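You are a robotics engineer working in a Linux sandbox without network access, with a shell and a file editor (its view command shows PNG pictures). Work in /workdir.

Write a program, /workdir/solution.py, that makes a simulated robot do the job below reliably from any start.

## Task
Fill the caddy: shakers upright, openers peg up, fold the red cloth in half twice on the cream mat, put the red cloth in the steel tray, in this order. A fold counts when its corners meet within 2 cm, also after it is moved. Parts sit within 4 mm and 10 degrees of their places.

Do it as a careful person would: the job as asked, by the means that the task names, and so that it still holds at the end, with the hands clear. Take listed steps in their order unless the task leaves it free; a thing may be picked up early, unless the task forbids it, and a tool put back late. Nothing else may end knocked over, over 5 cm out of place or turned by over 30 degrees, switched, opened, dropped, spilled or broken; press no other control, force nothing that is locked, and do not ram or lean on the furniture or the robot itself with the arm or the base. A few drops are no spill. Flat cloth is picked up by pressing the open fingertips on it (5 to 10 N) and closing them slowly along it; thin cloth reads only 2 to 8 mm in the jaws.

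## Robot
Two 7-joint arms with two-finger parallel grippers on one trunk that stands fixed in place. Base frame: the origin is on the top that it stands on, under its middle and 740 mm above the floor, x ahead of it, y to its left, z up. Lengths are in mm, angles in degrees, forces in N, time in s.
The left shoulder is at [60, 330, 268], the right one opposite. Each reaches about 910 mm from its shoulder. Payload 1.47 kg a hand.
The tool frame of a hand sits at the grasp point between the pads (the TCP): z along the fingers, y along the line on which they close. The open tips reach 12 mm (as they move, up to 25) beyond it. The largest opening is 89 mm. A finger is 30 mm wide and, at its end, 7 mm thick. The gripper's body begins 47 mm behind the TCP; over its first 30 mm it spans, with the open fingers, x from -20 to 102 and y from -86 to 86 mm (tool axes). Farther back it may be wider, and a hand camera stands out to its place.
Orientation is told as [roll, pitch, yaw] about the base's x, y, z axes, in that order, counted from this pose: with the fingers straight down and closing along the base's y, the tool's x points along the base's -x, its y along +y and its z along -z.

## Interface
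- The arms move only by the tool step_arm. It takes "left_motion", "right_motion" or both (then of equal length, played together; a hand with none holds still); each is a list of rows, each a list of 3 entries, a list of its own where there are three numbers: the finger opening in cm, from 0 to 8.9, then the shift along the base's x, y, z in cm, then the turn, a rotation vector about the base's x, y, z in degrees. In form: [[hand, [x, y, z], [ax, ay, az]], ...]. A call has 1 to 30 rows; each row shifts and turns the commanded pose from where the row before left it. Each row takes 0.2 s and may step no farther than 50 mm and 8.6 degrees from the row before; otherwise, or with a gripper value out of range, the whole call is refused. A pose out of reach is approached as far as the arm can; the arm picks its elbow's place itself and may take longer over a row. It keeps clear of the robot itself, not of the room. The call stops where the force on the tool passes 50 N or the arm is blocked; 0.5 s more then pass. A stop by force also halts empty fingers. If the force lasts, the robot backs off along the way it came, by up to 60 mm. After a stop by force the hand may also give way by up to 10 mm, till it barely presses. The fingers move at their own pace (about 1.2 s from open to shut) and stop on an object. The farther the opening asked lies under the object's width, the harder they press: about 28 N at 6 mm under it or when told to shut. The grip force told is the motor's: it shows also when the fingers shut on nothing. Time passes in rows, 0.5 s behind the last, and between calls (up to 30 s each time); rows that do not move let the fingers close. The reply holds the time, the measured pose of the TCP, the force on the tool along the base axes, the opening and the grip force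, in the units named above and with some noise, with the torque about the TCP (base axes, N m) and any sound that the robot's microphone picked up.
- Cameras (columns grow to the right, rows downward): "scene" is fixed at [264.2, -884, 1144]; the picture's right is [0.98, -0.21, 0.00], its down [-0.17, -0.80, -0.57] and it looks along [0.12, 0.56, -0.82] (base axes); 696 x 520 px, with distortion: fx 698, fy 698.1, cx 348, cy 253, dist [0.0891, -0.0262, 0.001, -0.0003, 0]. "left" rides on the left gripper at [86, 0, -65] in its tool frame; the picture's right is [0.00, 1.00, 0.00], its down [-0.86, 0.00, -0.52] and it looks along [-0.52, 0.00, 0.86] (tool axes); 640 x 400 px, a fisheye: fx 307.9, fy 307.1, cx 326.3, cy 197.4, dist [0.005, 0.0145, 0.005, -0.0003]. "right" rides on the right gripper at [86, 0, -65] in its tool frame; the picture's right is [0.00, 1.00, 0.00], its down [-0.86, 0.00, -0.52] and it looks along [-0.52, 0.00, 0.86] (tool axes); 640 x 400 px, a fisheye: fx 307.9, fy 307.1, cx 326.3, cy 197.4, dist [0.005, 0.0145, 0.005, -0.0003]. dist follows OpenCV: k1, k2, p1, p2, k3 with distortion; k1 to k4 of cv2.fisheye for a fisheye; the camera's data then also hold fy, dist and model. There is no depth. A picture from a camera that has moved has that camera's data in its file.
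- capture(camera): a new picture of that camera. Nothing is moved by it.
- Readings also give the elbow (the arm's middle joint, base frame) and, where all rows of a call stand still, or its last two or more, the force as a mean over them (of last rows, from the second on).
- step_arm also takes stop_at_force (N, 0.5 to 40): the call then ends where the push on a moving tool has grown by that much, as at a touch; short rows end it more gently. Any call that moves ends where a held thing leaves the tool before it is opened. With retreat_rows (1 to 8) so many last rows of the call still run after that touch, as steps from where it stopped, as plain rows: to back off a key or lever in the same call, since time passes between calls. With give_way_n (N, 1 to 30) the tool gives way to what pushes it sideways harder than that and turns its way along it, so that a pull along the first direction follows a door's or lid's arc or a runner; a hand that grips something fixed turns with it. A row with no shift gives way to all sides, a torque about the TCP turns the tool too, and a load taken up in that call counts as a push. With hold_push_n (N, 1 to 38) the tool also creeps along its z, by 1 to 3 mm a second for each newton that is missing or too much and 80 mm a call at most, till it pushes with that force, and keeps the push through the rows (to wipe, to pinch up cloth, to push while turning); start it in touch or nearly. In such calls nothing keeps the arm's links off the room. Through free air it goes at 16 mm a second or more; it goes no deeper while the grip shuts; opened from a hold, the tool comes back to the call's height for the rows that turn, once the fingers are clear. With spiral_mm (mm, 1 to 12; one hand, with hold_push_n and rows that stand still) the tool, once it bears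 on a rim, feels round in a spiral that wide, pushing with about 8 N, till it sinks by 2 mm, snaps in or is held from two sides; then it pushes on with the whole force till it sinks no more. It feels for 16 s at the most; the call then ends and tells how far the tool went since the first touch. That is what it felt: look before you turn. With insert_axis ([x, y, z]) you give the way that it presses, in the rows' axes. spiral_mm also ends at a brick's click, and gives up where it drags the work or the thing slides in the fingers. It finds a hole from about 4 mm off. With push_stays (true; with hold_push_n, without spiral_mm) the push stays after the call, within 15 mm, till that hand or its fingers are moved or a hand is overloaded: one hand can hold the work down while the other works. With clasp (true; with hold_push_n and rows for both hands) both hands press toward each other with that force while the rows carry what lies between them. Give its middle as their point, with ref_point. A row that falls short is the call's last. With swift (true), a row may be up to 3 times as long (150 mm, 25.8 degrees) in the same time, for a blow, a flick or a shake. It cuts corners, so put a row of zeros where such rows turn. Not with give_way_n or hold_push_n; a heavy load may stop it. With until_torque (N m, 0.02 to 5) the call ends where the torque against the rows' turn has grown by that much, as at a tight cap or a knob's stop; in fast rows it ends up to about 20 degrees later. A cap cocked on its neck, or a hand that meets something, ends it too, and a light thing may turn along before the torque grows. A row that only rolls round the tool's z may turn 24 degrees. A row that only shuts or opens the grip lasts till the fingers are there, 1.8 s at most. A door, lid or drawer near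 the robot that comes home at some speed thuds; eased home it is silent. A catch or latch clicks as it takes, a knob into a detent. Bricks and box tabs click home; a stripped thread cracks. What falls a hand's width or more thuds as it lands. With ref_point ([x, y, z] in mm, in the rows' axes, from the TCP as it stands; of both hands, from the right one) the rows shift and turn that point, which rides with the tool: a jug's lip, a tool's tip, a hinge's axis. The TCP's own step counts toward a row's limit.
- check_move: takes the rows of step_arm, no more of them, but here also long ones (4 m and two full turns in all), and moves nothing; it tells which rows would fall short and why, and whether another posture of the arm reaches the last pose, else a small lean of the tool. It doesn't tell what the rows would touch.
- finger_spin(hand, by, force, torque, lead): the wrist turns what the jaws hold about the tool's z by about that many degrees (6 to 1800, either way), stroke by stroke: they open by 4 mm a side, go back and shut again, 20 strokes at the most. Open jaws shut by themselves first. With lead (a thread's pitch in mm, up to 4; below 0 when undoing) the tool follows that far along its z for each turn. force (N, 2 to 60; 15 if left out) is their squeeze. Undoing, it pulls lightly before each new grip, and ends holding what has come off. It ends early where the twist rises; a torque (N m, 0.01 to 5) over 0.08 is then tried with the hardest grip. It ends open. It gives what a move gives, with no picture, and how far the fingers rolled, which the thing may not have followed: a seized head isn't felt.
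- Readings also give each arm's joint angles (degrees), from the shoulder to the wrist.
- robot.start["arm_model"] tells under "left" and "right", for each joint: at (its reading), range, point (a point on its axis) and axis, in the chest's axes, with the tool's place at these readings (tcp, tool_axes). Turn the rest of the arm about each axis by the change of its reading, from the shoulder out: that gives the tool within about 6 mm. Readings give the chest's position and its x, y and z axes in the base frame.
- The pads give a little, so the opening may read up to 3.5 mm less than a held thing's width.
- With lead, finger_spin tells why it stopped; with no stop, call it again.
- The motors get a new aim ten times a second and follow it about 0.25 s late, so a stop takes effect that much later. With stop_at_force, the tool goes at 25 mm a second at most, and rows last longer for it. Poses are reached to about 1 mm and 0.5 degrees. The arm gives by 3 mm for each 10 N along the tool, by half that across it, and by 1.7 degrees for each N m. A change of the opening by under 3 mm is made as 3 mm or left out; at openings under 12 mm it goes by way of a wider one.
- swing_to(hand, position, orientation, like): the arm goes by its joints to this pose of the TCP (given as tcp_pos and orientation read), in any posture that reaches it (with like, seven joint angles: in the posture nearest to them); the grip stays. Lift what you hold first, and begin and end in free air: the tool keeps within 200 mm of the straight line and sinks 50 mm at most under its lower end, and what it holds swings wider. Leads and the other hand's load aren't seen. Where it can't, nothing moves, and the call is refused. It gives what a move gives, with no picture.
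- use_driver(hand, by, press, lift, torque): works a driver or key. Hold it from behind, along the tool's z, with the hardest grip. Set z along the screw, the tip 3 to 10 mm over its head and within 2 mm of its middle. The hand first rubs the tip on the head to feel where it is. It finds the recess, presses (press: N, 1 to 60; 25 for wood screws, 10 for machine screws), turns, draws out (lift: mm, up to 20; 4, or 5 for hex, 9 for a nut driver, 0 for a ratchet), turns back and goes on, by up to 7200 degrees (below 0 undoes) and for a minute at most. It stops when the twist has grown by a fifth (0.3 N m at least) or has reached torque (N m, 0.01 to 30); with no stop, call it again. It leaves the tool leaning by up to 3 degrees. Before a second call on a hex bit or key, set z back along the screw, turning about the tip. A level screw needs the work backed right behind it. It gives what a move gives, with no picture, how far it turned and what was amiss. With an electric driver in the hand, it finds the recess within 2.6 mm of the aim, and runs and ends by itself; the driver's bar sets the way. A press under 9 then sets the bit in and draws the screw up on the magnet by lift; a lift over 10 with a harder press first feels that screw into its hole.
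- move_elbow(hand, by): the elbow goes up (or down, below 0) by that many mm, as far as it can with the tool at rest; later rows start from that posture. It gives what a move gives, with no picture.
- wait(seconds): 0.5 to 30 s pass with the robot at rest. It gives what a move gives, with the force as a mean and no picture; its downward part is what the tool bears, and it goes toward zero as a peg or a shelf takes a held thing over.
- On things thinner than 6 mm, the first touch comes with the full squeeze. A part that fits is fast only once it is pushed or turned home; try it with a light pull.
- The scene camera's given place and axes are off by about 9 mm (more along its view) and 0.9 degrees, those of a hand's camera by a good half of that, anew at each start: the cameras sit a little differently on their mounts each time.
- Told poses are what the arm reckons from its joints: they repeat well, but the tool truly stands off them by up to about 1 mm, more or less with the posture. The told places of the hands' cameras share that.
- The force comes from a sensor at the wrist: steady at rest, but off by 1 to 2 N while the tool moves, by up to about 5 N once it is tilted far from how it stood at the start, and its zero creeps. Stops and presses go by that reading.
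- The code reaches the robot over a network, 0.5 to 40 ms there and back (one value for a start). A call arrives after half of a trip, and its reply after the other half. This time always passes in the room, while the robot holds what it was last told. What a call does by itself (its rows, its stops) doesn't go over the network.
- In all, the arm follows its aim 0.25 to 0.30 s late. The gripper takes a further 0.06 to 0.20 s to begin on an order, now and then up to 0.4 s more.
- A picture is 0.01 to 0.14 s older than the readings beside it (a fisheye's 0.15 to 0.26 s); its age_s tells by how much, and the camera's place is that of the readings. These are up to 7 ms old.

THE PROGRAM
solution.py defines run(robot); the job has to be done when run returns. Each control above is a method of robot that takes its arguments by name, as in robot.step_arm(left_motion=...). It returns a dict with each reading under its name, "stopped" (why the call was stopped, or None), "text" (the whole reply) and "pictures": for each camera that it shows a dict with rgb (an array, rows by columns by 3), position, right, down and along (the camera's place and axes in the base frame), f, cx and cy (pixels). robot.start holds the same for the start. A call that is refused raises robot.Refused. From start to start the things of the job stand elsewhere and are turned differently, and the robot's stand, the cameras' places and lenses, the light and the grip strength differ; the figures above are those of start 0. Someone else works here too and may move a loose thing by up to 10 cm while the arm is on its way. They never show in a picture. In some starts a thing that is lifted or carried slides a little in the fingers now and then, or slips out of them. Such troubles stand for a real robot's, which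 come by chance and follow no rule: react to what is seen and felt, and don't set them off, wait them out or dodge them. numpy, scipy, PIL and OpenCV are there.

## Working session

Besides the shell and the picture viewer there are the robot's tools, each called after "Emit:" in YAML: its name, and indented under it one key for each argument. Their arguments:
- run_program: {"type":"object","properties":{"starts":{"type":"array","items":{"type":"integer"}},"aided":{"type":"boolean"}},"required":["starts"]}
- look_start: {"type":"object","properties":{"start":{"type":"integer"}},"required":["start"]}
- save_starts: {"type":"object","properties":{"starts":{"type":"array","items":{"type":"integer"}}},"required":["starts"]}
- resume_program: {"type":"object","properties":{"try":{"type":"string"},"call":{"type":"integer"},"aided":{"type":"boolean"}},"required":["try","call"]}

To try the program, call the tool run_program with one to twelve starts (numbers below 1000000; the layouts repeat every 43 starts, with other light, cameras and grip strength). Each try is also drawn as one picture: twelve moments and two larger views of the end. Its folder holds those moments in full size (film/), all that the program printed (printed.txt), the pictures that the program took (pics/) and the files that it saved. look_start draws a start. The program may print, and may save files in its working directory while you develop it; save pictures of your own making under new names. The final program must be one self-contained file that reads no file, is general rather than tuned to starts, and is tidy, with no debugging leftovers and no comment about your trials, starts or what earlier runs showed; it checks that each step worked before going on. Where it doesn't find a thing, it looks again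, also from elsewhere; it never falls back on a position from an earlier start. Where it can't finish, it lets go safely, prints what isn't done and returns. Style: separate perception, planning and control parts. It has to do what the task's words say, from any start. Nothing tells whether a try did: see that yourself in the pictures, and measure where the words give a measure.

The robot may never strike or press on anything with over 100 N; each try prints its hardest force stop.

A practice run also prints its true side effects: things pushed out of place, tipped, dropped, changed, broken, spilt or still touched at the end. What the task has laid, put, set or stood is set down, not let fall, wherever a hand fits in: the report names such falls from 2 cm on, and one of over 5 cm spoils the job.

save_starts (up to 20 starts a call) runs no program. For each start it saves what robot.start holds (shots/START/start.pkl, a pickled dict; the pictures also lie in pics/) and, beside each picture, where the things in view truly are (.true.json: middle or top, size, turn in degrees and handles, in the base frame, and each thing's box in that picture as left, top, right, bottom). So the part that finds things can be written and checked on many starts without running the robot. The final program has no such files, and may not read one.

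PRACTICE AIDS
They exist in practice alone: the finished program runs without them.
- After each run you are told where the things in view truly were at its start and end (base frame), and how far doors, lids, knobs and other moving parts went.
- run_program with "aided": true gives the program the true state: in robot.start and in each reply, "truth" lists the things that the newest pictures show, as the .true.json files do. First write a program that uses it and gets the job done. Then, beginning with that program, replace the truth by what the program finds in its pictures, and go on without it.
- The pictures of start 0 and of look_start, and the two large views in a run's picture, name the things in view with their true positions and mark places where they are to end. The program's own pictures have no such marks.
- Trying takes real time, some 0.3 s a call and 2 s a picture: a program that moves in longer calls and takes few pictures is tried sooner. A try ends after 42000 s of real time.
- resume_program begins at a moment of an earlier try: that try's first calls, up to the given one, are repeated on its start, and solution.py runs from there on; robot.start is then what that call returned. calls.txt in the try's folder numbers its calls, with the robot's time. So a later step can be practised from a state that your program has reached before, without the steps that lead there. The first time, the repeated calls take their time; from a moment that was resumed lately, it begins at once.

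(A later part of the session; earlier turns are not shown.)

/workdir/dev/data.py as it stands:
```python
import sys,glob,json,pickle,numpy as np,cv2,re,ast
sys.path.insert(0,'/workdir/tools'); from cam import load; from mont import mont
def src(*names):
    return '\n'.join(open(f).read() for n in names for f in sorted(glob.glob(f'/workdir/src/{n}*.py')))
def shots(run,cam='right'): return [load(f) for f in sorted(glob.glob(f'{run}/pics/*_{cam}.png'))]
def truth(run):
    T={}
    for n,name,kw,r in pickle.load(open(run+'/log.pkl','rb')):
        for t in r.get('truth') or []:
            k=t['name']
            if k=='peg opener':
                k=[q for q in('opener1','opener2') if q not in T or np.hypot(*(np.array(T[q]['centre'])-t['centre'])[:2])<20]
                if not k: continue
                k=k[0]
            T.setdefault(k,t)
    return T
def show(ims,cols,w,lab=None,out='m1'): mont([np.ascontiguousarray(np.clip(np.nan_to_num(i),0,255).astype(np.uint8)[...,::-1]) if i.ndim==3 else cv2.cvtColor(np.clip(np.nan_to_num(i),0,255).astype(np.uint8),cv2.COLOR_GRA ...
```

```bash
cd /workdir; cat src/30_arm.py src/35_plan.py; cat /tmp/t1.py
```

```text
# ---------------------------------------------------------------- planning: the arm and the room

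CAMERA = np.array([86.0, 0.0, -65.0])       # in the tool frame
CAMERA_LEAN = 31.0                          # the tilt at which the camera looks straight down
WRIST = np.array([0.0, 0.0, -247.0])
FINGER_HALF_WIDTH = 15.0
BASE_RADIUS = 66.0
MAST_RADIUS = 50.0                          # the robot's post, at the base's origin


def tip_reach(opening):
    """How far the fingertips reach beyond the TCP."""
    return 25.0 - 13.0 * (opening / 89.0) ** 2.4


def hand_balls(opening):
    """Balls (x, y, z, radius) in the tool frame that cover the hand and the wrist."""
    tip, half = tip_reach(opening), opening / 2
    balls = [(0, 0, z, 50) for z in (-110, -150, -200, -247)] + [(-45, 0, -120, 28), (50, 0, -100, 20)]
    for side in (-1, 1):
        balls += [(x, side * (half + 4), tip - back, 4) for x in (-11, 0, 11) for back in (4, 14, 24)]
        balls += [(x, side * (half + 8), tip - back, 8) for x in (-7, 7) for back in (35, 47)]
        balls += [(0, side * (half + 16), tip - 62, 17), (0, side * (half + 22), -66, 20),
                  (0, side * 20, -70, 22), (83, side * 10, -67, 20)]
    return np.array(balls, float)


def part_balls(part):
    """Balls (x, y, z, radius) that stand for a part."""
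    kind = part.kind
    rim = [np.cross(part.axis, heading(bearing(part.axis) + 90)), heading(bearing(part.axis) + 90)]
    ring = [(kind.radius - 4) * (np.cos(a) * rim[0] + np.sin(a) * rim[1]) for a in np.arange(8) * np.pi / 4]
    return np.array([[*(part.foot + part.axis * along + point), 4.0]
                     for along in np.linspace(4, kind.length - 4, 4) for point in ring])


class Arm:
    """The kinematics of one arm. Joint angles may come in batches, one posture a row."""

    def __init__(self, start, side):
        model, chest = start["arm_model"][side], np.array(start["chest position"])
        self.zero = np.array(model["at"])
        self.limits = np.array(model["range"])
        self.points = np.array(model["point"]) + chest
        self.axes = unit(np.array(model["axis"]))
        self.tcp = np.array(model["tcp"]) + chest
        self.tool = np.array(model["tool_axes"]).T
        self.shoulder = self.points[0]
        self.sense = np.sign(self.axes[0, 2])

    def frames(self, joints):
        """The joints' points and axes, the TCP and the tool's axes."""
        turn, shift = np.tile(np.eye(3), (len(joints), 1, 1)), np.zeros((len(joints), 3))
        points, axes = [], []
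        for point, axis, angle in zip(self.points, self.axes, np.radians(joints - self.zero).T):
            points.append(turn @ point + shift)
            axes.append(turn @ axis)
            turn = turn @ Rotation.from_rotvec(angle[:, None] * axis).as_matrix()
            shift = points[-1] - turn @ point
        return np.stack(points, 1), np.stack(axes, 1), turn @ self.tcp + shift, turn @ self.tool

    def _solve(self, joints, poses, free, rounds):
        """The least change of the free joints that reaches the poses, and whether it does."""
        goals, goal_axes = np.array([p.point for p in poses]), np.array([p.axes for p in poses])
        for _ in range(rounds):
            points, axes, tcp, tool = self.frames(joints)
            slopes = np.concatenate([np.cross(axes, tcp[:, None] - points) / 1000, axes], axis=2) * free[:, None]
            turn = Rotation.from_matrix(goal_axes @ tool.transpose(0, 2, 1)).as_rotvec()
            error = np.concatenate([(goals - tcp) / 1000, turn], axis=1)
            pull = np.linalg.solve(slopes.transpose(0, 2, 1) @ slopes + 1e-5 * np.eye(6), error[..., None])
            step = np.degrees(slopes @ pull)[..., 0]
            joints = joints + step * np.minimum(1, 20 / (abs(step).max(axis=1, keepdims=True) + 1e-9))
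        return joints, np.linalg.norm(error, axis=1) < 2e-3

    def slack(self, joints):
        """How far the postures are from the nearest joint limit."""
        return np.minimum(joints - self.limits[:, 0], self.limits[:, 1] - joints).min(axis=-1)

    def azimuth(self, pose):
        return bearing(pose.to_base(WRIST) - self.shoulder)

    def wound(self, pose):
        """The pose with its yaw counted so that the wrist need not pass its stop to get there."""
        azimuth = self.azimuth(pose)
        return replace(pose, yaw=azimuth + (pose.yaw - azimuth) % 360)

    def postures(self, poses):
        """The elbow-up postures for the poses and their slack, which is -1 out of reach."""
        seeds = np.array([[self.sense * self.azimuth(p), -15, 0, 135, 0, 60,
                           self.sense * wrap(180 + self.azimuth(p) - p.yaw)] for p in poses])
        joints, reached = self._solve(seeds, poses, np.array([1.0, 1, 0, 1, 1, 1, 1]), 30)
        joints[:, 6] = wrap(joints[:, 6])
        return joints, np.where(reached, self.slack(joints), -1.0)

    def follow(self, joints, poses):
        """The postures that the arm takes along closely spaced poses, or None if it gets stuck."""
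        path = [joints]
        for pose in poses:
            (joints,), (reached,) = self._solve(joints[None], [pose], np.ones(7), 4)
            if not reached or self.slack(joints) < 2:
                return None
            path.append(joints)

    def arc(self, start, goal, step=40.0):
        """Closely spaced poses from start to goal that go round the shoulder, not past it."""
        start, goal = self.wound(start), self.wound(goal)
        spokes = [level(pose.point - self.shoulder, 0) for pose in (start, goal)]
        radii, angles = np.linalg.norm(spokes, axis=1), [bearing(spoke) for spoke in spokes]
        way = np.hypot(np.linalg.norm(goal.point - start.point), np.radians(angles[1] - angles[0]) * radii.max() / 2)
        poses = []
        for share in np.linspace(0, 1, 1 + row_count(start, goal, way / step))[1:]:
            pose = start.towards(goal, share)
            spoke = heading(np.interp(share, (0, 1), angles)) * np.interp(share, (0, 1), radii)
            poses.append(replace(pose, point=level(self.shoulder + spoke, pose.point[2])))
        return poses

    def link_balls(self, joints):
        """Balls along the upper arm and the forearm, for each posture."""
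        points = self.frames(joints)[0]
        chain = [points[:, a] + share * (points[:, b] - points[:, a])
                 for a, b in ((1, 2), (3, 5)) for share in (0.0, 0.25, 0.5, 0.75, 1.0)]
        radii = np.tile([62.0, 55, 50, 50, 55, 55, 50, 45, 45, 48], (len(joints), 1))
        return np.dstack([np.stack(chain, 1), radii])


def row_count(start, goal, least=1.0, turn=8.0):
    """How many rows the turn from start to goal takes, or `least` if that is more."""
    angle = np.hypot(goal.tilt - start.tilt, abs(goal.yaw - start.yaw) + abs(goal.roll - start.roll))
    return int(np.ceil(max(least, angle / turn, 1.0)))


def straight(start, goal, step=40.0):
    count = row_count(start, goal, np.linalg.norm(goal.point - start.point) / step)
    return [start.towards(goal, k / count) for k in range(1, count + 1)]


def outside(*excesses):
    """The distance from a solid, given how far points lie beyond each of its pairs of faces."""
    excesses = np.array(np.broadcast_arrays(*excesses))
    return np.linalg.norm(np.maximum(excesses, 0), axis=0) + np.minimum(excesses.max(axis=0), 0)


@dataclass
class Room:
    """What is known of the table. `filled` holds the numbers of the caddy's filled holes."""
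    mat: Placed = None
    wall: Placed = None
    tray: Placed = None
    caddy: Placed = None
    loose: tuple = ()
    filled: frozenset = frozenset()

    def seated(self, hole):
        """The part of a hole, as it is to stand there."""
        return Part(HOLES[hole][0], level(self.caddy.at(HOLES[hole][1]), CADDY_FLOOR), UP)

    def without(self, part):
        return replace(self, loose=tuple(other for other in self.loose if other is not part))

    def ground(self, point):
        """The height of what a part would rest on there."""
        for box, size in ((self.mat, MAT_SIZE), (self.tray, TRAY_SIZE)):
            if box is not None and (abs(box.local(point)) < np.array(size) / 2).all():
                return MAT_TOP
        return 0.0

    def gaps(self, balls, floor=0.0):
        """The least distance of each set of balls from the things in the room; `floor` is added
        to that from the table and the mat, which the fingers may come close to."""
        points, z = balls[..., :3], balls[..., 2]
        gaps = [z + floor, np.hypot(points[..., 0], points[..., 1]) - MAST_RADIUS]
        if self.wall is not None:
            gaps.append(-self.wall.local(points)[..., 0] - 20)
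        for box, size, top, bonus in ((self.mat, MAT_SIZE, MAT_TOP, floor), (self.tray, TRAY_SIZE, TRAY_RIM, 0),
                                      (self.caddy, CADDY_SIZE, CADDY_TOP, 0)):
            if box is not None:
                beyond = abs(box.local(points)) - np.array(size) / 2
                gaps.append(outside(beyond[..., 0], beyond[..., 1], z - top) + bonus)
        for part in (*self.loose, *map(self.seated, self.filled)):
            along = (points - part.middle) @ part.axis
            aside = np.linalg.norm(points - part.middle - along[..., None] * part.axis, axis=-1)
            gaps.append(outside(abs(along) - part.kind.length / 2, aside - part.kind.radius))
        return (np.min(gaps, axis=0) - balls[..., 3]).min(axis=-1)


def placed_balls(poses, balls):
    """Balls of the tool frame in the base frame, one set a pose."""
    return np.array([np.c_[pose.to_base(balls[:, :3]), balls[:, 3]] for pose in poses])


def clearances(arm, room, poses, joints, opening):
    """For each pose: how clear the hand and the arm are of the room and of the robot itself."""
    hand, links = placed_balls(poses, hand_balls(opening)), arm.link_balls(joints)
    spoke = hand[..., :3] - arm.shoulder
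    base = outside(np.hypot(spoke[..., 0], spoke[..., 1]) - BASE_RADIUS, spoke[..., 2]) - hand[..., 3]
    upper = links[:, None, :5] - hand[:, :, None] * (1, 1, 1, -1)
    own = np.minimum(base.min(axis=1), (np.linalg.norm(upper[..., :3], axis=-1) - upper[..., 3]).min(axis=(1, 2)))
    return np.min([room.gaps(hand, floor=10.0), room.gaps(links[:, 2:]), own], axis=0)


# ---------------------------------------------------------------- planning: looks and parts

HOVER = 165.0            # height of the TCP from which a part is measured and approached
ENTRY = 12.0             # height of a carried part's foot over the caddy before it goes in


def ranked(arm, room, poses, opening, costs, least_gap=3.0):
    """The usable poses as (cost, pose, joints), with tight places and strained postures last."""
    joints, slack = arm.postures(poses)
    gaps = clearances(arm, room, poses, joints, opening)
    strain = np.maximum(25 - slack, 0) / 8 + np.maximum(20 - abs(joints[:, 5]), 0) / 5
    costs = np.array(costs) + strain + abs(joints[:, 4]) / 60 + abs(joints[:, 6]) / 200 + np.maximum(16 - gaps, 0) / 3
    return [(costs[i], arm.wound(poses[i]), joints[i]) for i in np.argsort(costs)
            if slack[i] > 4 and gaps[i] >= least_gap]


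def plan_looks(arm, room, target, distance, slant=0.0, yaws=range(0, 360, 15)):
    """Poses from which the camera sees the target, best at `slant` degrees from straight above."""
    poses, costs = [], []
    for yaw, lean in itertools.product(yaws, (0, 15, 30, 45)):
        place = target + distance * (np.cos(np.radians(lean)) * UP - np.sin(np.radians(lean)) * heading(yaw))
        for aim in (0, 15):
            pose = Pose(place, yaw, CAMERA_LEAN - lean - aim).carrying(CAMERA, place)
            if pose.point[2] >= HOVER - 15:
                poses.append(pose)
                costs.append(abs(lean - slant) / 12 + aim / 40)
    return [pose for _, pose, _ in ranked(arm, room, poses, 89.0, costs, 10.0)] if poses else []


@dataclass(frozen=True)
class Transfer:
    """How a part goes into its hole. `foot` is the part's foot in the tool frame."""
    grip: Pose
    opening: float
    foot: np.ndarray
    seat: Pose           # with the part on the floor of its hole
    carry: list          # from the grip to just over the hole


def grip_on(part, yaw, tilt):
    """The pose that grips an upright part by its upper half, or a lying one near its head."""
    kind, reach = part.kind, tip_reach(2 * part.kind.radius)
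    if part.upright:
        return Pose(part.foot, yaw, tilt).carrying(UP * (reach - 13), part.foot + UP * (kind.length - 21))
    cos, sin, _ = heading(abs(tilt))
    corner = np.array([-np.sign(tilt) * FINGER_HALF_WIDTH, 0.0, reach])
    depth = min(kind.radius - 2, 12.0)
    contact = part.foot + part.axis * (kind.body - 10 if kind is OPENER else kind.length - 18)
    # The handle crosses the pad's lowest corner; `contact` is the middle of that line.
    offset = depth * (cos / sin - sin / cos) / 2
    return Pose(contact, yaw, tilt).carrying(corner, contact - UP * depth - part.axis * offset * np.sign(-tilt))


def grip_choices(part):
    """Ways to hold a part, as (cost, tilt at the grip, yaws there, tilt at the caddy)."""
    if part.upright:
        return [(abs(tilt) / 12, tilt, np.arange(0, 360, 10), tilt) for tilt in (0, -12, -22, -32, 15)]
    angle = bearing(part.axis)
    return ([(abs(tilt + 25) / 10, tilt, [angle + 180], tilt + 90) for tilt in (-15, -20, -25, -30)]
            + [(3.0, tilt, [angle], tilt - 90) for tilt in (55, 62)])


def plan_carry(arm, room, part, grip, joints, seat):
    """The lowest clear way from the grip to just over the hole, or None."""
    load = part_balls(part)
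    load[:, :3] = grip.to_tool(load[:, :3])
    entry = seat.moved(UP * (CADDY_TOP - CADDY_FLOOR + ENTRY))
    for rise in (0, 25, 50, 80):
        height = max(entry.point[2], grip.point[2] + 40) + rise
        lift = straight(grip, grip.at_height(height), 25.0)
        way = lift + arm.arc(lift[-1], entry.at_height(height))
        way += straight(way[-1], entry) if height > entry.point[2] + 1 else []
        if room.gaps(placed_balls(way[len(lift) - 1:], load)).min() < ENTRY - 3:
            continue
        whole = way + straight(way[-1], seat)
        path = arm.follow(joints, whole)
        if path is not None and clearances(arm, room, whole, path[1:], 2 * part.kind.radius).min() >= 2:
            return way
    return None


def plan_transfers(arm, room, part, hole):
    """Ways to put the part into the hole, the best first."""
    others, goal = room.without(part), room.seated(hole)
    width = 2 * part.kind.radius
    opening = width + (24 if part.upright else 14)
    pairs = []
    for cost, grip_tilt, yaws, seat_tilt in grip_choices(part):
        grips = [grip_on(part, yaw, grip_tilt) for yaw in yaws]
        foot = grips[0].to_tool(part.foot)
        seats = [Pose(goal.foot, room.caddy.angle + turn, seat_tilt).carrying(foot, goal.foot)
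                 for turn in range(0, 360, 10)]
        starts = ranked(arm, others, grips, opening, [cost] * len(grips))
        ends = ranked(arm, others, seats, width + 10, [0] * len(seats), 2.0)
        pairs += [(a + b + abs(grip.yaw - seat.yaw) / 150, grip, seat, foot)
                  for (a, grip, _), (b, seat, _) in itertools.product(starts[:10], ends[:10])]
    for _, grip, seat, foot in sorted(pairs, key=lambda pair: pair[0])[:60]:
        hover = grip.at_height(HOVER)
        (joints,), (slack,) = arm.postures([hover])
        descent = straight(hover, grip, 25.0)
        path = arm.follow(joints, descent) if slack > 4 else None
        if path is None or clearances(arm, others, [hover, *descent], path, opening).min() < 2:
            continue
        carry = plan_carry(arm, others, part, grip, path[-1], seat)
        if carry is not None:
            yield Transfer(grip, opening, foot, seat, carry)
import sys,time; sys.path.insert(0,'/workdir/dev')
from data import *
exec(src('0','2','3'))
def world(s):
    T={}
    for c in('scene','right','left'):
        for t in json.load(open(f'/workdir/shots/{s}/pics/000_{c}.true.json'))['things']: T[(t['name'],tuple(t.get('centre',t.get('top'))))]=t
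    room=Room(); loose=[]
    for (n,c),t in T.items():
        c=np.array(c)
        if n=='cream mat': room.mat=Placed(c,t['yaw']+90); room.wall=Placed(room.mat.at(365),t['yaw']+90)
        if n=='tray': room.tray=Placed(c,t['yaw'])
        if n=='stall caddy': room.caddy=Placed(level(c,32),t['yaw'])
        for k in(SALT,MINT,SPICE):
            if n==k.name: loose.append(Part(k,level(c,0),UP))
        if n=='peg opener': a=heading(t['yaw']+90); loose.append(Part(OPENER,level(c,10)-41*a,a))
    room.loose=tuple(loose); return room
if __name__=='__main__':
  for s in map(int,sys.argv[1:]):
    d=pickle.load(open(f'/workdir/shots/{s}/start.pkl','rb')); arm=Arm(d,'right'); room=world(s); o=f'{s}:'; t0=time.time()
    for group in((0,2,4),(1,3)):
        for h in sorted(group,key=lambda h:np.linalg.norm(room.seated(h).foot-arm.shoulder)):
            c=[p for p in room.loose if p.kind is HOLES[h][0]]
            if not c: o+=' missing'; continue
            for p in c:
                t=next(plan_transfers(arm,room,p,h),None)
                if t: break
            o+=f' {p.kind.name[:4]}'+(f'[t{t.grip.tilt:.0f} y{t.grip.yaw:.0f}>{t.seat.yaw:.0f} z{max(q.point[2] for q in t.carry):.0f} n{len(t.carry)}]' if t else '[NONE]')
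            room=replace(room.without(p),filled=room.filled|{h})
    print(o,round(time.time()-t0,1))
```

```bash
cd /workdir; cat src/20_camera.py src/25_find.py; cat dev/data.py dev/rig0.py dev/s1.py dev/spy.py
```

```text
# ---------------------------------------------------------------- perception: pictures

# log(R/G) and log(B/G) of each surface less those of the table, and how widely each varies.
COLOURS = {
    "table": ((0.00, 0.00), (0.05, 0.05)),
    "cream": ((0.24, 0.03), (0.05, 0.04)),
    "steel": ((0.22, 0.13), (0.05, 0.04)),
    "wood": ((0.47, -0.16), (0.06, 0.07)),
    "orange": ((0.55, -0.48), (0.08, 0.12)),
    "spice": ((0.92, -0.18), (0.16, 0.08)),
    "mint": ((-0.32, -0.50), (0.12, 0.16)),
    "cloth": ((0.90, 0.06), (0.28, 0.05)),
}


def log_colours(rgb):
    """Per pixel: log(R/G), log(B/G) and log(G)."""
    red, green, blue = cv2.split(np.log(cv2.GaussianBlur(rgb.astype(np.float32), (0, 0), 0.9) + 6))
    return np.dstack([red - green, blue - green, green])


def table_colour(shots):
    """The table's colour in this light: the median of the greenish pixels."""
    pixels = np.concatenate([log_colours(shot["rgb"]).reshape(-1, 3) for shot in shots])
    greenish = (pixels[:, 0] < -0.1) & (pixels[:, 1] < 0.05) & (pixels[:, 2] > 3.5)
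    if greenish.mean() < 0.02:
        raise Failure("the table is not in view")
    return np.median(pixels[greenish], axis=0)


class Picture:
    """A fisheye picture with its camera. `mount` corrects the told place of the camera:
    a shift in mm and a turn in degrees, both in the camera's axes."""

    def __init__(self, shot, mount, table):
        self.shot = shot
        self.table = table
        told = np.array([shot["right"], shot["down"], shot["along"]], float).T
        self.position = np.array(shot["position"], float) + told @ mount[:3]
        self.axes = told @ Rotation.from_rotvec(mount[3:], degrees=True).as_matrix()
        self.focus = np.array([shot["f"], shot["fy"]])
        self.middle = np.array([shot["cx"], shot["cy"]])

    @cached_property
    def brightness(self):
        grey = self.shot["rgb"].astype(np.float32).mean(axis=2)
        return np.log(cv2.GaussianBlur(grey, (0, 0), 0.7) + 6)

    @cached_property
    def shares(self):
        """For each surface, how surely each pixel shows it; NaN on the black fingers."""
        seen = log_colours(self.shot["rgb"]) - self.table
        odds = {name: (1 + (((seen[..., :2] - mean) / spread) ** 2).sum(axis=2) / 4) ** -4
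                for name, (mean, spread) in COLOURS.items()}
        total = sum(odds.values()) + 0.002
        black = (seen[..., 2] < -0.9) & (np.hypot(seen[..., 0] - 0.22, seen[..., 1] - 0.13) < 0.25)
        total[ndimage.binary_dilation(ndimage.binary_opening(black, iterations=4), iterations=3)] = np.nan
        return {name: value / total for name, value in odds.items()}

    def _distorted(self, angle):
        return angle * np.polyval([*self.shot["dist"][::-1], 1.0], angle ** 2)

    def project(self, points):
        seen = (points - self.position) @ self.axes
        aside = np.hypot(seen[..., 0], seen[..., 1]) + 1e-9
        scale = self._distorted(np.minimum(np.arctan2(aside, seen[..., 2]), 1.6)) / aside
        return seen[..., :2] * scale[..., None] * self.focus + self.middle

    def on_plane(self, pixels, z):
        """Where the rays through the pixels meet the level plane at height z."""
        flat = (pixels - self.middle) / self.focus
        radius = np.linalg.norm(flat, axis=-1, keepdims=True) + 1e-9
        angles = np.linspace(0.0, 1.6, 800)
        angle = np.interp(radius, self._distorted(angles), angles)
        rays = np.concatenate([flat / radius * np.sin(angle), np.cos(angle)], -1) @ self.axes.T
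        return self.position + rays * (z - self.position[2]) / np.minimum(rays[..., 2:], -1e-3)

    def sample(self, layer, points):
        """The values of a per-pixel layer where the points appear; NaN outside the picture."""
        pixels = self.project(points)
        return ndimage.map_coordinates(layer, [pixels[..., 1], pixels[..., 0]], order=1, cval=np.nan)

    def share(self, colours, points):
        return self.sample(sum(self.shares[colour] for colour in set(colours)), points)


def mean_share(pictures, colours, points):
    """How surely the points have one of the colours, over the pictures that show them."""
    shares = np.array([picture.share(colours, points) for picture in pictures])
    return (np.nansum(shares, axis=0) / np.maximum(np.isfinite(shares).sum(axis=0), 1)).astype(np.float32)


class Grid:
    """A level raster of points round a middle; its columns run along `angle`."""

    def __init__(self, middle, size, pitch, angle=0.0):
        self.steps = np.array([heading(angle), heading(angle + 90)]) * pitch
        self.shape = np.round(np.array(size) / pitch).astype(int) | 1
        self.origin = middle - (self.shape - 1) / 2 @ self.steps
        self.pitch = pitch
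        self.points = self.place(np.stack(np.meshgrid(*map(np.arange, self.shape)), -1))

    def place(self, cells):
        """The points at (column, row) cells."""
        return self.origin + np.asarray(cells) @ self.steps


def peak(scores):
    """The (column, row) of the highest score, to a fraction of a cell, and that score."""
    row, column = np.unravel_index(np.argmax(scores), scores.shape)
    cell = []
    for line, i in ((scores[row], column), (scores[:, column], row)):
        bend = line[i - 1] - 2 * line[i] + line[i + 1] if 0 < i < len(line) - 1 else 0.0
        cell.append(i + (line[i - 1] - line[i + 1]) / (2 * bend) if bend < 0 else i)
    return np.array(cell, float), float(scores[row, column])


def correlate(view, kernel):
    return cv2.filter2D(view, -1, kernel.astype(np.float32), borderType=cv2.BORDER_CONSTANT)


def kernel_axes(reach, pitch, angle):
    """Coordinates along and across a direction for the cells of a square kernel."""
    steps = np.arange(-int(reach / pitch), int(reach / pitch) + 1) * pitch
    x, y = np.meshgrid(steps, steps)
    cos, sin, _ = heading(angle)
    return x * cos + y * sin, y * cos - x * sin


def contrast_kernel(inside, margin, pitch):
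    """Weights for: the mean within a shape less the mean in a band round it."""
    band = ~inside & (ndimage.distance_transform_edt(~inside) * pitch <= margin)
    return inside / inside.sum() - band / band.sum()


def calibrate_mount(shots, table, cloth_middle):
    """The camera's mount error: the one that makes the cloth's checks agree in all pictures."""
    grid = Grid(level(cloth_middle, CLOTH_TOP), (500, 500), 1.0)
    mount, half = np.zeros(6), 20
    for reach in (18, 5):
        pictures = [Picture(shot, mount, table) for shot in shots]
        views = [np.nan_to_num(p.sample(p.brightness, grid.points)).astype(np.float32) for p in pictures]
        clear = [ndimage.minimum_filter(cloth_mask([p], grid), 35) for p in pictures]
        best = int(np.argmax([mask.sum() for mask in clear]))
        far = half + reach
        inner = np.pad(clear[best][far + 1:-far - 1, far + 1:-far - 1], far + 1).astype(np.uint8)
        marks = cv2.goodFeaturesToTrack(cv2.GaussianBlur(views[best], (0, 0), 2), 80, 0.1, 30,
                                        mask=inner, blockSize=21)
        if marks is None or len(marks) < 15:
            raise Failure("too little of the cloth's pattern is in view")
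        pixels = np.full((len(shots), len(marks), 2), np.nan)
        for j, (x, y) in enumerate(marks[:, 0].astype(int)):
            patch = views[best][y - half:y + half + 1, x - half:x + half + 1]
            for i, picture in enumerate(pictures):
                window = views[i][y - far:y + far + 1, x - far:x + far + 1]
                cell, score = peak(cv2.matchTemplate(window, patch, cv2.TM_CCOEFF_NORMED))
                if clear[i][y, x] and score > 0.8:
                    pixels[i, j] = picture.project(grid.place(cell - reach + (x, y)))

        def disagreement(trial):
            places = np.array([Picture(shot, trial, table).on_plane(seen, CLOTH_TOP)
                               for shot, seen in zip(shots, pixels)])
            scatter = np.nan_to_num(places - np.nanmean(places, axis=0))
            return np.r_[scatter.ravel(), trial / [10, 10, 10, 1, 1, 1]]

        mount = least_squares(disagreement, mount, loss="soft_l1", f_scale=0.5).x
    return mount


# ---------------------------------------------------------------- perception: things

WORK_MIDDLE = np.array([400.0, -150.0, 0.0])
WORK_SIZE = (1100.0, 1150.0)


def find_box(pictures, colours, size, z, margin):
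    """The best place for a box of these colours and height z, and how well it fits (up to 1)."""
    grid = Grid(level(WORK_MIDDLE, z), WORK_SIZE, min(size[1] / 22, 5.0))
    view = np.minimum(*(mean_share(pictures, colours, grid.points - UP * drop) for drop in (0, z)))
    found = []
    for angle in range(-90, 90, 3):
        along, across = kernel_axes(np.hypot(*size) / 2 + margin, grid.pitch, angle)
        inside = (abs(along) <= size[0] / 2) & (abs(across) <= size[1] / 2)
        cell, score = peak(correlate(view, contrast_kernel(inside, margin, grid.pitch)))
        found.append((score, Placed(grid.place(cell), angle)))
    score, box = max(found, key=lambda item: item[0])
    return box, score


def box_outline(size, spacing=5.0):
    """Points round a rectangle and the outward normals there, in the rectangle's own axes."""
    points, normals = [], []
    for normal in np.array([[1, 0], [-1, 0], [0, 1], [0, -1]]):
        side = abs(normal[::-1]) @ size / 2 - 4
        for offset in np.linspace(-side, side, int(2 * side / spacing)):
            points.append(normal * size / 2 + offset * normal[::-1])
            normals.append(normal)
    return np.array(points), np.array(normals, float)


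def fit_edges(pictures, guess, points, normals, step_across, reaches):
    """Lays a level outline on the edges in the pictures; also tells the share that fits.

    step_across(picture, profiles) gives a value along each outward profile; an edge is
    where that value falls most steeply.
    """
    thing = guess
    for reach in reaches:
        offsets = np.linspace(-reach - 1, reach + 1, int(8 * (reach + 1)) + 1)
        outward = Placed(np.zeros(3), thing.angle).at(*normals.T)
        profiles = thing.at(*points.T)[:, None] + offsets[:, None] * outward[:, None]
        edges, index, shown = [], [], 0
        for picture in pictures:
            values = step_across(picture, profiles)
            falls = np.nan_to_num(values[:, :-8] - values[:, 8:])
            steepest = falls.argmax(axis=1)
            sure = (falls.max(axis=1) > 0.06) & (steepest > 0) & (steepest < falls.shape[1] - 1)
            edges.append(profiles[sure, steepest[sure] + 4])
            index.append(np.flatnonzero(sure))
            shown += len(points)
        edges, index = np.concatenate(edges), np.concatenate(index)
        if len(index) < 12:
            return guess, 0.0

        def placed(x):
            return Placed(level(x, guess.middle[2]), x[2])

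        def misses(x):
            return ((placed(x).local(edges) - points[index]) * normals[index]).sum(axis=1)

        fit = least_squares(misses, [*thing.middle[:2], thing.angle], loss="cauchy", f_scale=reach / 5)
        thing = placed(fit.x)
    return thing, float((abs(fit.fun) < reaches[-1] / 2).sum() / shown)


def find_sheet(pictures, colours, size, z):
    """The mat or the tray, or None."""
    box, score = find_box(pictures, colours, size, z, 20.0)
    if score < 0.45:
        return None
    return fit_edges(pictures, box, *box_outline(np.array(size)),
                     lambda picture, profiles: -picture.share(["table"], profiles), (10.0, 5.0))[0]


def fit_caddy(pictures, guess, filled=()):
    """The caddy, laid on the rims of its empty holes and on its outline, and the share that fits."""
    points, normals = [], []
    for hole, (_, along, radius) in enumerate(HOLES):
        if hole not in filled:
            round_about = np.array([heading(angle)[:2] for angle in np.arange(0, 360, 110 / radius)])
            points.append(round_about * radius + (along, 0))
            normals.append(-round_about)
    border, outward = box_outline(np.array(CADDY_SIZE), 4.0)
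    rims = np.arange(sum(map(len, points)) + len(border)) < sum(map(len, points))

    def step_across(picture, profiles):
        bright = picture.sample(picture.brightness, profiles)
        side_seen = ((picture.position - profiles[:, 0]) * (profiles[:, -1] - profiles[:, 0])).sum(axis=1) > 0
        return np.where((rims | side_seen)[:, None], bright, picture.share(["wood"], profiles))

    return fit_edges(pictures, guess, np.concatenate([*points, border]), np.concatenate([*normals, outward]),
                     step_across, (6.0, 3.0, 1.5))


def find_caddy(pictures, filled=()):
    """The caddy, or None. Its holes tell which way round it stands."""
    box, score = find_box(pictures, ["wood"], CADDY_SIZE, CADDY_TOP, 12.0)
    if score < 0.25:
        return None
    fits = [fit_caddy(pictures, replace(box, angle=box.angle + turn), filled) for turn in (0, 180)]
    return max(fits, key=lambda fit: fit[1])[0]


def shaker_scores(pictures, kind, grid):
    """How much each place of the grid looks like an upright shaker of this kind (up to 1)."""
    cap = grid.points + UP * kind.length
    along, across = kernel_axes(kind.radius + 12, grid.pitch, 0)
    kernel = contrast_kernel(np.hypot(along, across) <= kind.radius, 9.0, grid.pitch)
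    scores = correlate(mean_share(pictures, ["steel"], cap), kernel)
    body, views = 0.0, 0.0
    for picture, z in itertools.product(pictures, (6.0, 16.0, 26.0)):
        points = grid.points + UP * z
        ray = picture.position - points
        past_cap = np.hypot(ray[..., 0], ray[..., 1]) * (kind.body - z) / ray[..., 2] > kind.radius
        share = np.where(past_cap, picture.share([kind.colour], points), np.nan)
        body, views = body + np.nan_to_num(share), views + np.isfinite(share)
    body = ndimage.uniform_filter((body + 0.5) / (views + 1.0), 3)
    return np.sqrt(np.maximum(scores, 0) * body)


def lying_scores(pictures, kind, grid):
    """How much each place of the grid looks like a lying part (up to 1), and at which angle."""
    points = grid.points + UP * kind.radius
    whole = mean_share(pictures, [kind.colour, kind.head_colour], points)
    body, head = (mean_share(pictures, [colour], points) for colour in (kind.colour, kind.head_colour))
    angles = np.arange(0, 360, 10)
    scores = []
    for angle in angles:
        along, across = kernel_axes(kind.length / 2 + kind.radius + 10, grid.pitch, angle)
        along = along + kind.length / 2
        on_body = (along >= 0) & (along <= kind.body) & (abs(across) <= kind.radius)
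        on_head = (along > kind.body) & (along <= kind.length) & (abs(across) <= kind.head_radius)
        colours = correlate(body, on_body / on_body.sum()) * correlate(head, on_head / on_head.sum())
        shape = correlate(whole, contrast_kernel(on_body | on_head, 9.0, grid.pitch))
        scores.append(np.sqrt(np.maximum(shape, 0) * np.sqrt(np.maximum(colours, 0))))
    return np.max(scores, axis=0), angles[np.argmax(scores, axis=0)]


def find_parts(pictures, kind, middle=WORK_MIDDLE, size=WORK_SIZE):
    """Likely places of parts of this kind on the table, as (score, part), the best first."""
    grid = Grid(level(middle, 0), size, 2.5)
    lying, angles = lying_scores(pictures, kind, grid)
    standing = shaker_scores(pictures, kind, grid) if kind is not OPENER else np.zeros_like(lying)
    scores = np.maximum(lying * 0.8 if kind is not OPENER else lying, standing)
    found = []
    while len(found) < 4:
        cell, score = peak(scores)
        if score < 0.4:
            break
        column, row = np.round(cell).astype(int)
        place = grid.place(cell)
        if standing[row, column] >= scores[row, column]:
            found.append((score, Part(kind, place, UP)))
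        else:
            axis = heading(angles[row, column])
            found.append((score, Part(kind, level(place, kind.radius) - axis * kind.length / 2, axis)))
        scores[np.linalg.norm(grid.points - place, axis=2) < 40] = 0
    return found


def fit_cap(picture, kind, top, reach=14.0):
    """The middle of a shaker's cap near `top`, from its nine holes, and how well they match."""
    spacing = 0.36 * kind.radius
    grid = Grid(top, (2 * reach + 4 * spacing,) * 2, 0.3)
    view = picture.sample(picture.brightness, grid.points)
    if np.isnan(view).mean() > 0.3:
        return top, 0.0
    view = np.nan_to_num(view - np.nanmean(view)).astype(np.float32)
    view -= cv2.GaussianBlur(view, (0, 0), spacing * 0.6 / grid.pitch)
    near = np.linalg.norm(grid.points - top, axis=2) <= reach
    found = []
    for angle in range(0, 90, 5):
        along, across = kernel_axes(1.95 * spacing, grid.pitch, angle)
        disc = np.hypot(along, across) <= 1.95 * spacing
        holes = sum(np.exp(-((along - i * spacing) ** 2 + (across - j * spacing) ** 2) / 2.6)
                    for i, j in itertools.product((-1, 0, 1), repeat=2))
        kernel = disc * (holes[disc].mean() - holes)
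        spread = correlate(view ** 2, disc) - correlate(view, disc) ** 2 / disc.sum()
        scores = correlate(view, kernel) / np.sqrt(np.maximum(spread, 1e-2) * (kernel ** 2).sum())
        found.append(peak(np.where(near, scores, -1.0)))
    cell, score = max(found, key=lambda item: item[1])
    return grid.place(cell), score


def fit_lying(picture, part):
    """A lying part measured from its silhouette, or None if that has not the part's size."""
    kind = part.kind
    grid = Grid(part.middle, (kind.length + 60, 2 * kind.radius + 50), 0.5, bearing(part.axis))
    inside = mean_share([picture], [kind.colour, kind.head_colour], grid.points) > 0.45
    labels, count = ndimage.label(ndimage.binary_fill_holes(ndimage.binary_opening(inside, iterations=3)))
    if not count:
        return None
    near = np.linalg.norm(grid.points - part.middle, axis=2) < kind.radius + 12
    overlap = ndimage.sum(near, labels, range(1, count + 1))
    points = grid.points[labels == 1 + np.argmax(overlap)]
    middle = points.mean(axis=0)
    axis = np.linalg.svd(points - middle, full_matrices=False)[2][0]
    axis = axis * np.sign(axis @ part.axis)
    along, across = (points - middle) @ axis, (points - middle) @ np.cross(UP, axis)
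    ends = np.percentile(along[abs(across) < 3], (0.5, 99.5))
    width = np.ptp(np.percentile(across, (1, 99)))
    if not (-6 < np.ptp(ends) - kind.length < 6 + kind.radius and 0.8 < width / (2 * kind.radius) < 1.45):
        return None
    return Part(kind, middle + axis * (ends.mean() - kind.length / 2), axis)


def cloth_mask(pictures, grid):
    """The cells of a grid that the cloth covers, its white stripes included."""
    red = (mean_share(pictures, ["cloth"], grid.points) > 0.5).astype(np.uint8)
    red = cv2.morphologyEx(red, cv2.MORPH_OPEN, np.ones((int(4 / grid.pitch) | 1,) * 2, np.uint8))
    bridge = cv2.getStructuringElement(cv2.MORPH_ELLIPSE, (int(30 / grid.pitch) | 1,) * 2)
    labels, count = ndimage.label(cv2.morphologyEx(red, cv2.MORPH_CLOSE, bridge))
    if not count:
        return np.zeros_like(red, bool)
    return ndimage.binary_fill_holes(labels == 1 + np.argmax(np.bincount(labels.ravel())[1:]))


def find_wall(pictures, mat):
    """The table's end behind the mat, where the wall stands; its angle points into the wall."""
    angle = mat.angle if heading(mat.angle) @ mat.middle > 0 else mat.angle + 180
    ahead = Placed(level(mat.middle, 0), angle)
    distances = np.arange(MAT_SIZE[0] / 2 + 20, 900, 4.0)
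    lanes = ahead.at(*np.meshgrid(distances, np.linspace(-100, 100, 9)))
    green = np.median(mean_share(pictures, ["table"], lanes), axis=0) > 0.4
    return Placed(ahead.at(distances[np.argmax(np.cumsum(green - 0.5))]), angle)
import sys,glob,json,pickle,numpy as np,cv2,re,ast
sys.path.insert(0,'/workdir/tools'); from cam import load; from mont import mont
def src(*names):
    return '\n'.join(open(f).read() for n in names for f in sorted(glob.glob(f'/workdir/src/{n}*.py')))
def shots(run,cam='right'): return [load(f) for f in sorted(glob.glob(f'{run}/pics/*_{cam}.png'))]
def truth(run):
    T={}
    for n,name,kw,r in pickle.load(open(run+'/log.pkl','rb')):
        for t in r.get('truth') or []:
            k=t['name']
            if k=='peg opener':
                k=[q for q in('opener1','opener2') if q not in T or np.hypot(*(np.array(T[q]['centre'])-t['centre'])[:2])<20]
                if not k: continue
                k=k[0]
            T.setdefault(k,t)
    return T
def show(ims,cols,w,lab=None,out='m1'): mont([np.ascontiguousarray(np.clip(np.nan_to_num(i),0,255).astype(np.uint8)[...,::-1]) if i.ndim==3 else cv2.cvtColor(np.clip(np.nan_to_num(i),0,255).astype(np.uint8),cv2.COLOR_GRAY2BGR) for i in ims],cols,w,f'/workdir/view/{out}.png',lab or ['']*len(ims))

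SHOULDER={'left':np.array([60.,330,268]),'right':np.array([60.,-330,268])}
def azimuth(side,pose):
    wrist=pose.to_base(np.array([0,0,-247.]))
    return bearing(wrist-SHOULDER[side])
def wound(side,pose):
    az=azimuth(side,pose)
    return replace(pose,yaw=az+(pose.yaw-az)%360)
class Rig:
    def __init__(s,robot):
        s.robot=robot; s.state=robot.start; s.opening={h:min(89.,s.state[h+'_width']) for h in SHOULDER}
    def pose(s,h):
        roll,tilt,yaw=s.state[h+'_orientation']; p=Pose(np.array(s.state[h+'_tcp_pos'],float),yaw,tilt,roll)
        j7=s.state[h+'_joint angles'][6]; exp=azimuth(h,p)+180+(j7 if h=='left' else -j7)
        return replace(p,yaw=exp+wrap(yaw-exp))
    def rows(s,paths,step,turn):
        chains={h:[s.pose(h)]+[wound(h,p) for p in ps] for h,ps in paths.items()}
        rows={h:[] for h in paths}
        for i in range(len(next(iter(paths.values())))):
            n=1
            for c in chains.values():
                a,b=c[i],c[i+1]
                n=max(n,np.linalg.norm(b.point-a.point)/step,np.hypot(b.tilt-a.tilt,abs(b.yaw-a.yaw)+abs(b.roll-a.roll))/turn)
            n=int(np.ceil(n))
            for h,c in chains.items():
                ps=[c[i].towards(c[i+1],k/n) for k in range(n+1)]
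                rows[h]+=[[s.opening[h]/10,((b.point-a.point)/10).tolist(),a.turn_to(b).tolist()] for a,b in zip(ps,ps[1:])]
        return rows
    def move(s,paths,opening=None,step=48.,turn=8.4,still=0,**kw):
        if opening is not None:
            for h in paths: s.opening[h]=opening
        rows=s.rows(paths,step,turn)
        for h in rows: rows[h]+=[[s.opening[h]/10,[0,0,0],[0,0,0]]]*still
        for i in range(0,len(next(iter(rows.values()))),30):
            s.state=s.robot.step_arm(**{h+'_motion':r[i:i+30] for h,r in rows.items()},**kw)
            if s.state['stopped']: break
        for h in paths:
            p=s.pose(h); print('     err',h,np.round(p.point-paths[h][-1].point,1),np.round(p.turn_to(paths[h][-1]),1))
    def check(s,h,ps):
        return s.robot.check_move(**{h+'_motion':s.rows({h:ps},1000,45)[h]})
CAM=np.array([86.,0,-65])
def eye(place,yaw,tilt=31.): return Pose(np.zeros(3),yaw,tilt).carrying(CAM,np.array(place,float))

def run(robot):
    b=Rig(robot); cap=lambda c='right': robot.capture(camera=c)
    b.move({'left':[Pose(np.array([350.,330,330]),180)],'right':[eye([350,-250,420],180)]},still=2); cap()
    T=list(robot.truth)
    b.move({'right':[eye([300,-250,400],90)]},still=2); cap(); T+=robot.truth
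    c=np.array([t for t in T if t['name']=='red cloth'][0]['centre'])
    b.move({'right':[eye(level(c,240)+[0,-30,0],90)]},still=2); cap()
    b.move({'right':[eye(level(c,380),180)]},still=2); cap()
    b.move({'right':[eye(level(c,240)+[0,30,0],270)]},still=2); cap()
    b.move({'right':[eye([330,-130,400],270)]},still=2); cap(); T+=robot.truth
    things={(t['name'],tuple(np.round(np.array(t['centre'])/30))):t for t in T if 'centre' in t}
    for t in things.values():
        p=np.array(t['centre']); az=bearing(p-SHOULDER['right'])
        if 'caddy' in t['name']:
            yaw=t['yaw']%180; yaw=yaw-180 if yaw>90 else yaw
            b.move({'right':[eye(level(p,220),yaw+90,25)]},still=2); cap()
            b.move({'right':[eye(level(p,220),yaw+180,31)]},still=2); cap()
    for t in things.values():
        p=np.array(t['centre']); az=bearing(p-SHOULDER['right'])
        if 'shaker' in t['name']:
            d=np.linalg.norm((p-SHOULDER['right'])[:2]); print(t['name'],p,'d',round(d))
            ok=None
            for tilt in (0,-15,-30):
                g=Pose(level(p,62),az+180,tilt)
                r=b.check('right',[g.at_height(200),g])
            g=Pose(level(p,140),az+180,0 if d>280 else -20)
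            b.move({'right':[b.pose('right').at_height(220),g.at_height(220),g]},still=2); cap()
        if 'opener' in t['name']:
            g=Pose(level(p,110),t['yaw']+270,0)
            b.move({'right':[b.pose('right').at_height(220),g.at_height(220),g.at_height(130)]},still=2); cap()
    b.move({'right':[b.pose('right').at_height(250),Pose(np.array([400,-60.,250]),180)],'left':[b.pose('left'),Pose(np.array([400,200.,250]),90,60)]},still=2,opening=26); cap('left')
    b.move({'right':[Pose(np.array([400,-60.,250]),90)]},still=2); cap('left')
    b.move({'right':[Pose(np.array([400,-60.,250]),90)]},still=7,opening=89); cap('left')


import sys, time, pickle, traceback
class Spy:
    """Development only: logs every call and keeps the truth away from the program."""
    def __init__(s, robot):
        s._r=robot; s.start=robot.start; s.Refused=robot.Refused; s.n=0; s.truth=robot.start.get('truth') or []; s.log=[]; s.last=robot.start
    def __getattr__(s, name):
        f=getattr(s._r,name)
        def call(**kw):
            t=time.time(); s.n+=1
            opts={k:(np.round(v,2).tolist() if isinstance(v,(list,float)) else v) for k,v in kw.items() if not k.endswith('_motion')}
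            try: r=f(**kw)
            except s.Refused as e:
                print(f'#{s.n} {name} REFUSED {e}'); raise
            s.log.append((s.n,name,kw,{k:v for k,v in r.items() if k!='pictures'}))
            if name=='capture':
                s.truth=r.get('truth') or s.truth; print(f'#{s.n} capture {kw["camera"]}')
                for t in r.get('truth') or []:
                    if t['name']=='red cloth' and SHOW_CLOTH: print('   CLOTH',np.array(t['own_corners']).astype(int).tolist(),'top',t['top_z'])
            elif name=='check_move': print(f'#{s.n} check', {k:v for k,v in r.items() if k not in('pictures','truth')})
            else:
                s.last=r; hs=[h for h in('left','right') if h+'_motion' in kw or kw.get('hand')==h] or ['right']
                rows=len(kw.get(hs[0]+'_motion',[])); note=[l for l in r['text'].split('\n') if l and not l.startswith(('left_','right_','time','chest'))]
                print(f"#{s.n} [{r['time']:.1f}] {name}{rows or ''} {opts or ''} "+' | '.join(f"{h[0]} p{r[h+'_tcp_pos']} o{r[h+'_orientation']} F{r[h+'_wrist_force']} w{r[h+'_width']} g{r[h+'_finger_force']} j{np.round(r[h+'_joint angles']).astype(int).tolist()}" for h in hs)+f" ({time.time()-t:.0f}s)"+(f" STOP {r['stopped']}" if r['stopped'] else '')+(f" NOTE {note}" if note else ''))
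            return r
        return call
SHOW_CLOTH=False
_run=run
def run(robot):
    global SPY
    out=sys.stdout; sys.stdout=open('out.txt','w',buffering=1); SPY=Spy(robot)
    try: _run(SPY)
    except BaseException: traceback.print_exc(file=sys.stdout); traceback.print_exc(file=out)
    finally:
        pickle.dump(SPY.log,open('log.pkl','wb')); sys.stdout.close(); sys.stdout=out
        print(''.join(l for l in open('out.txt') if l.startswith(('Done','Not done','!')))[:600])
```

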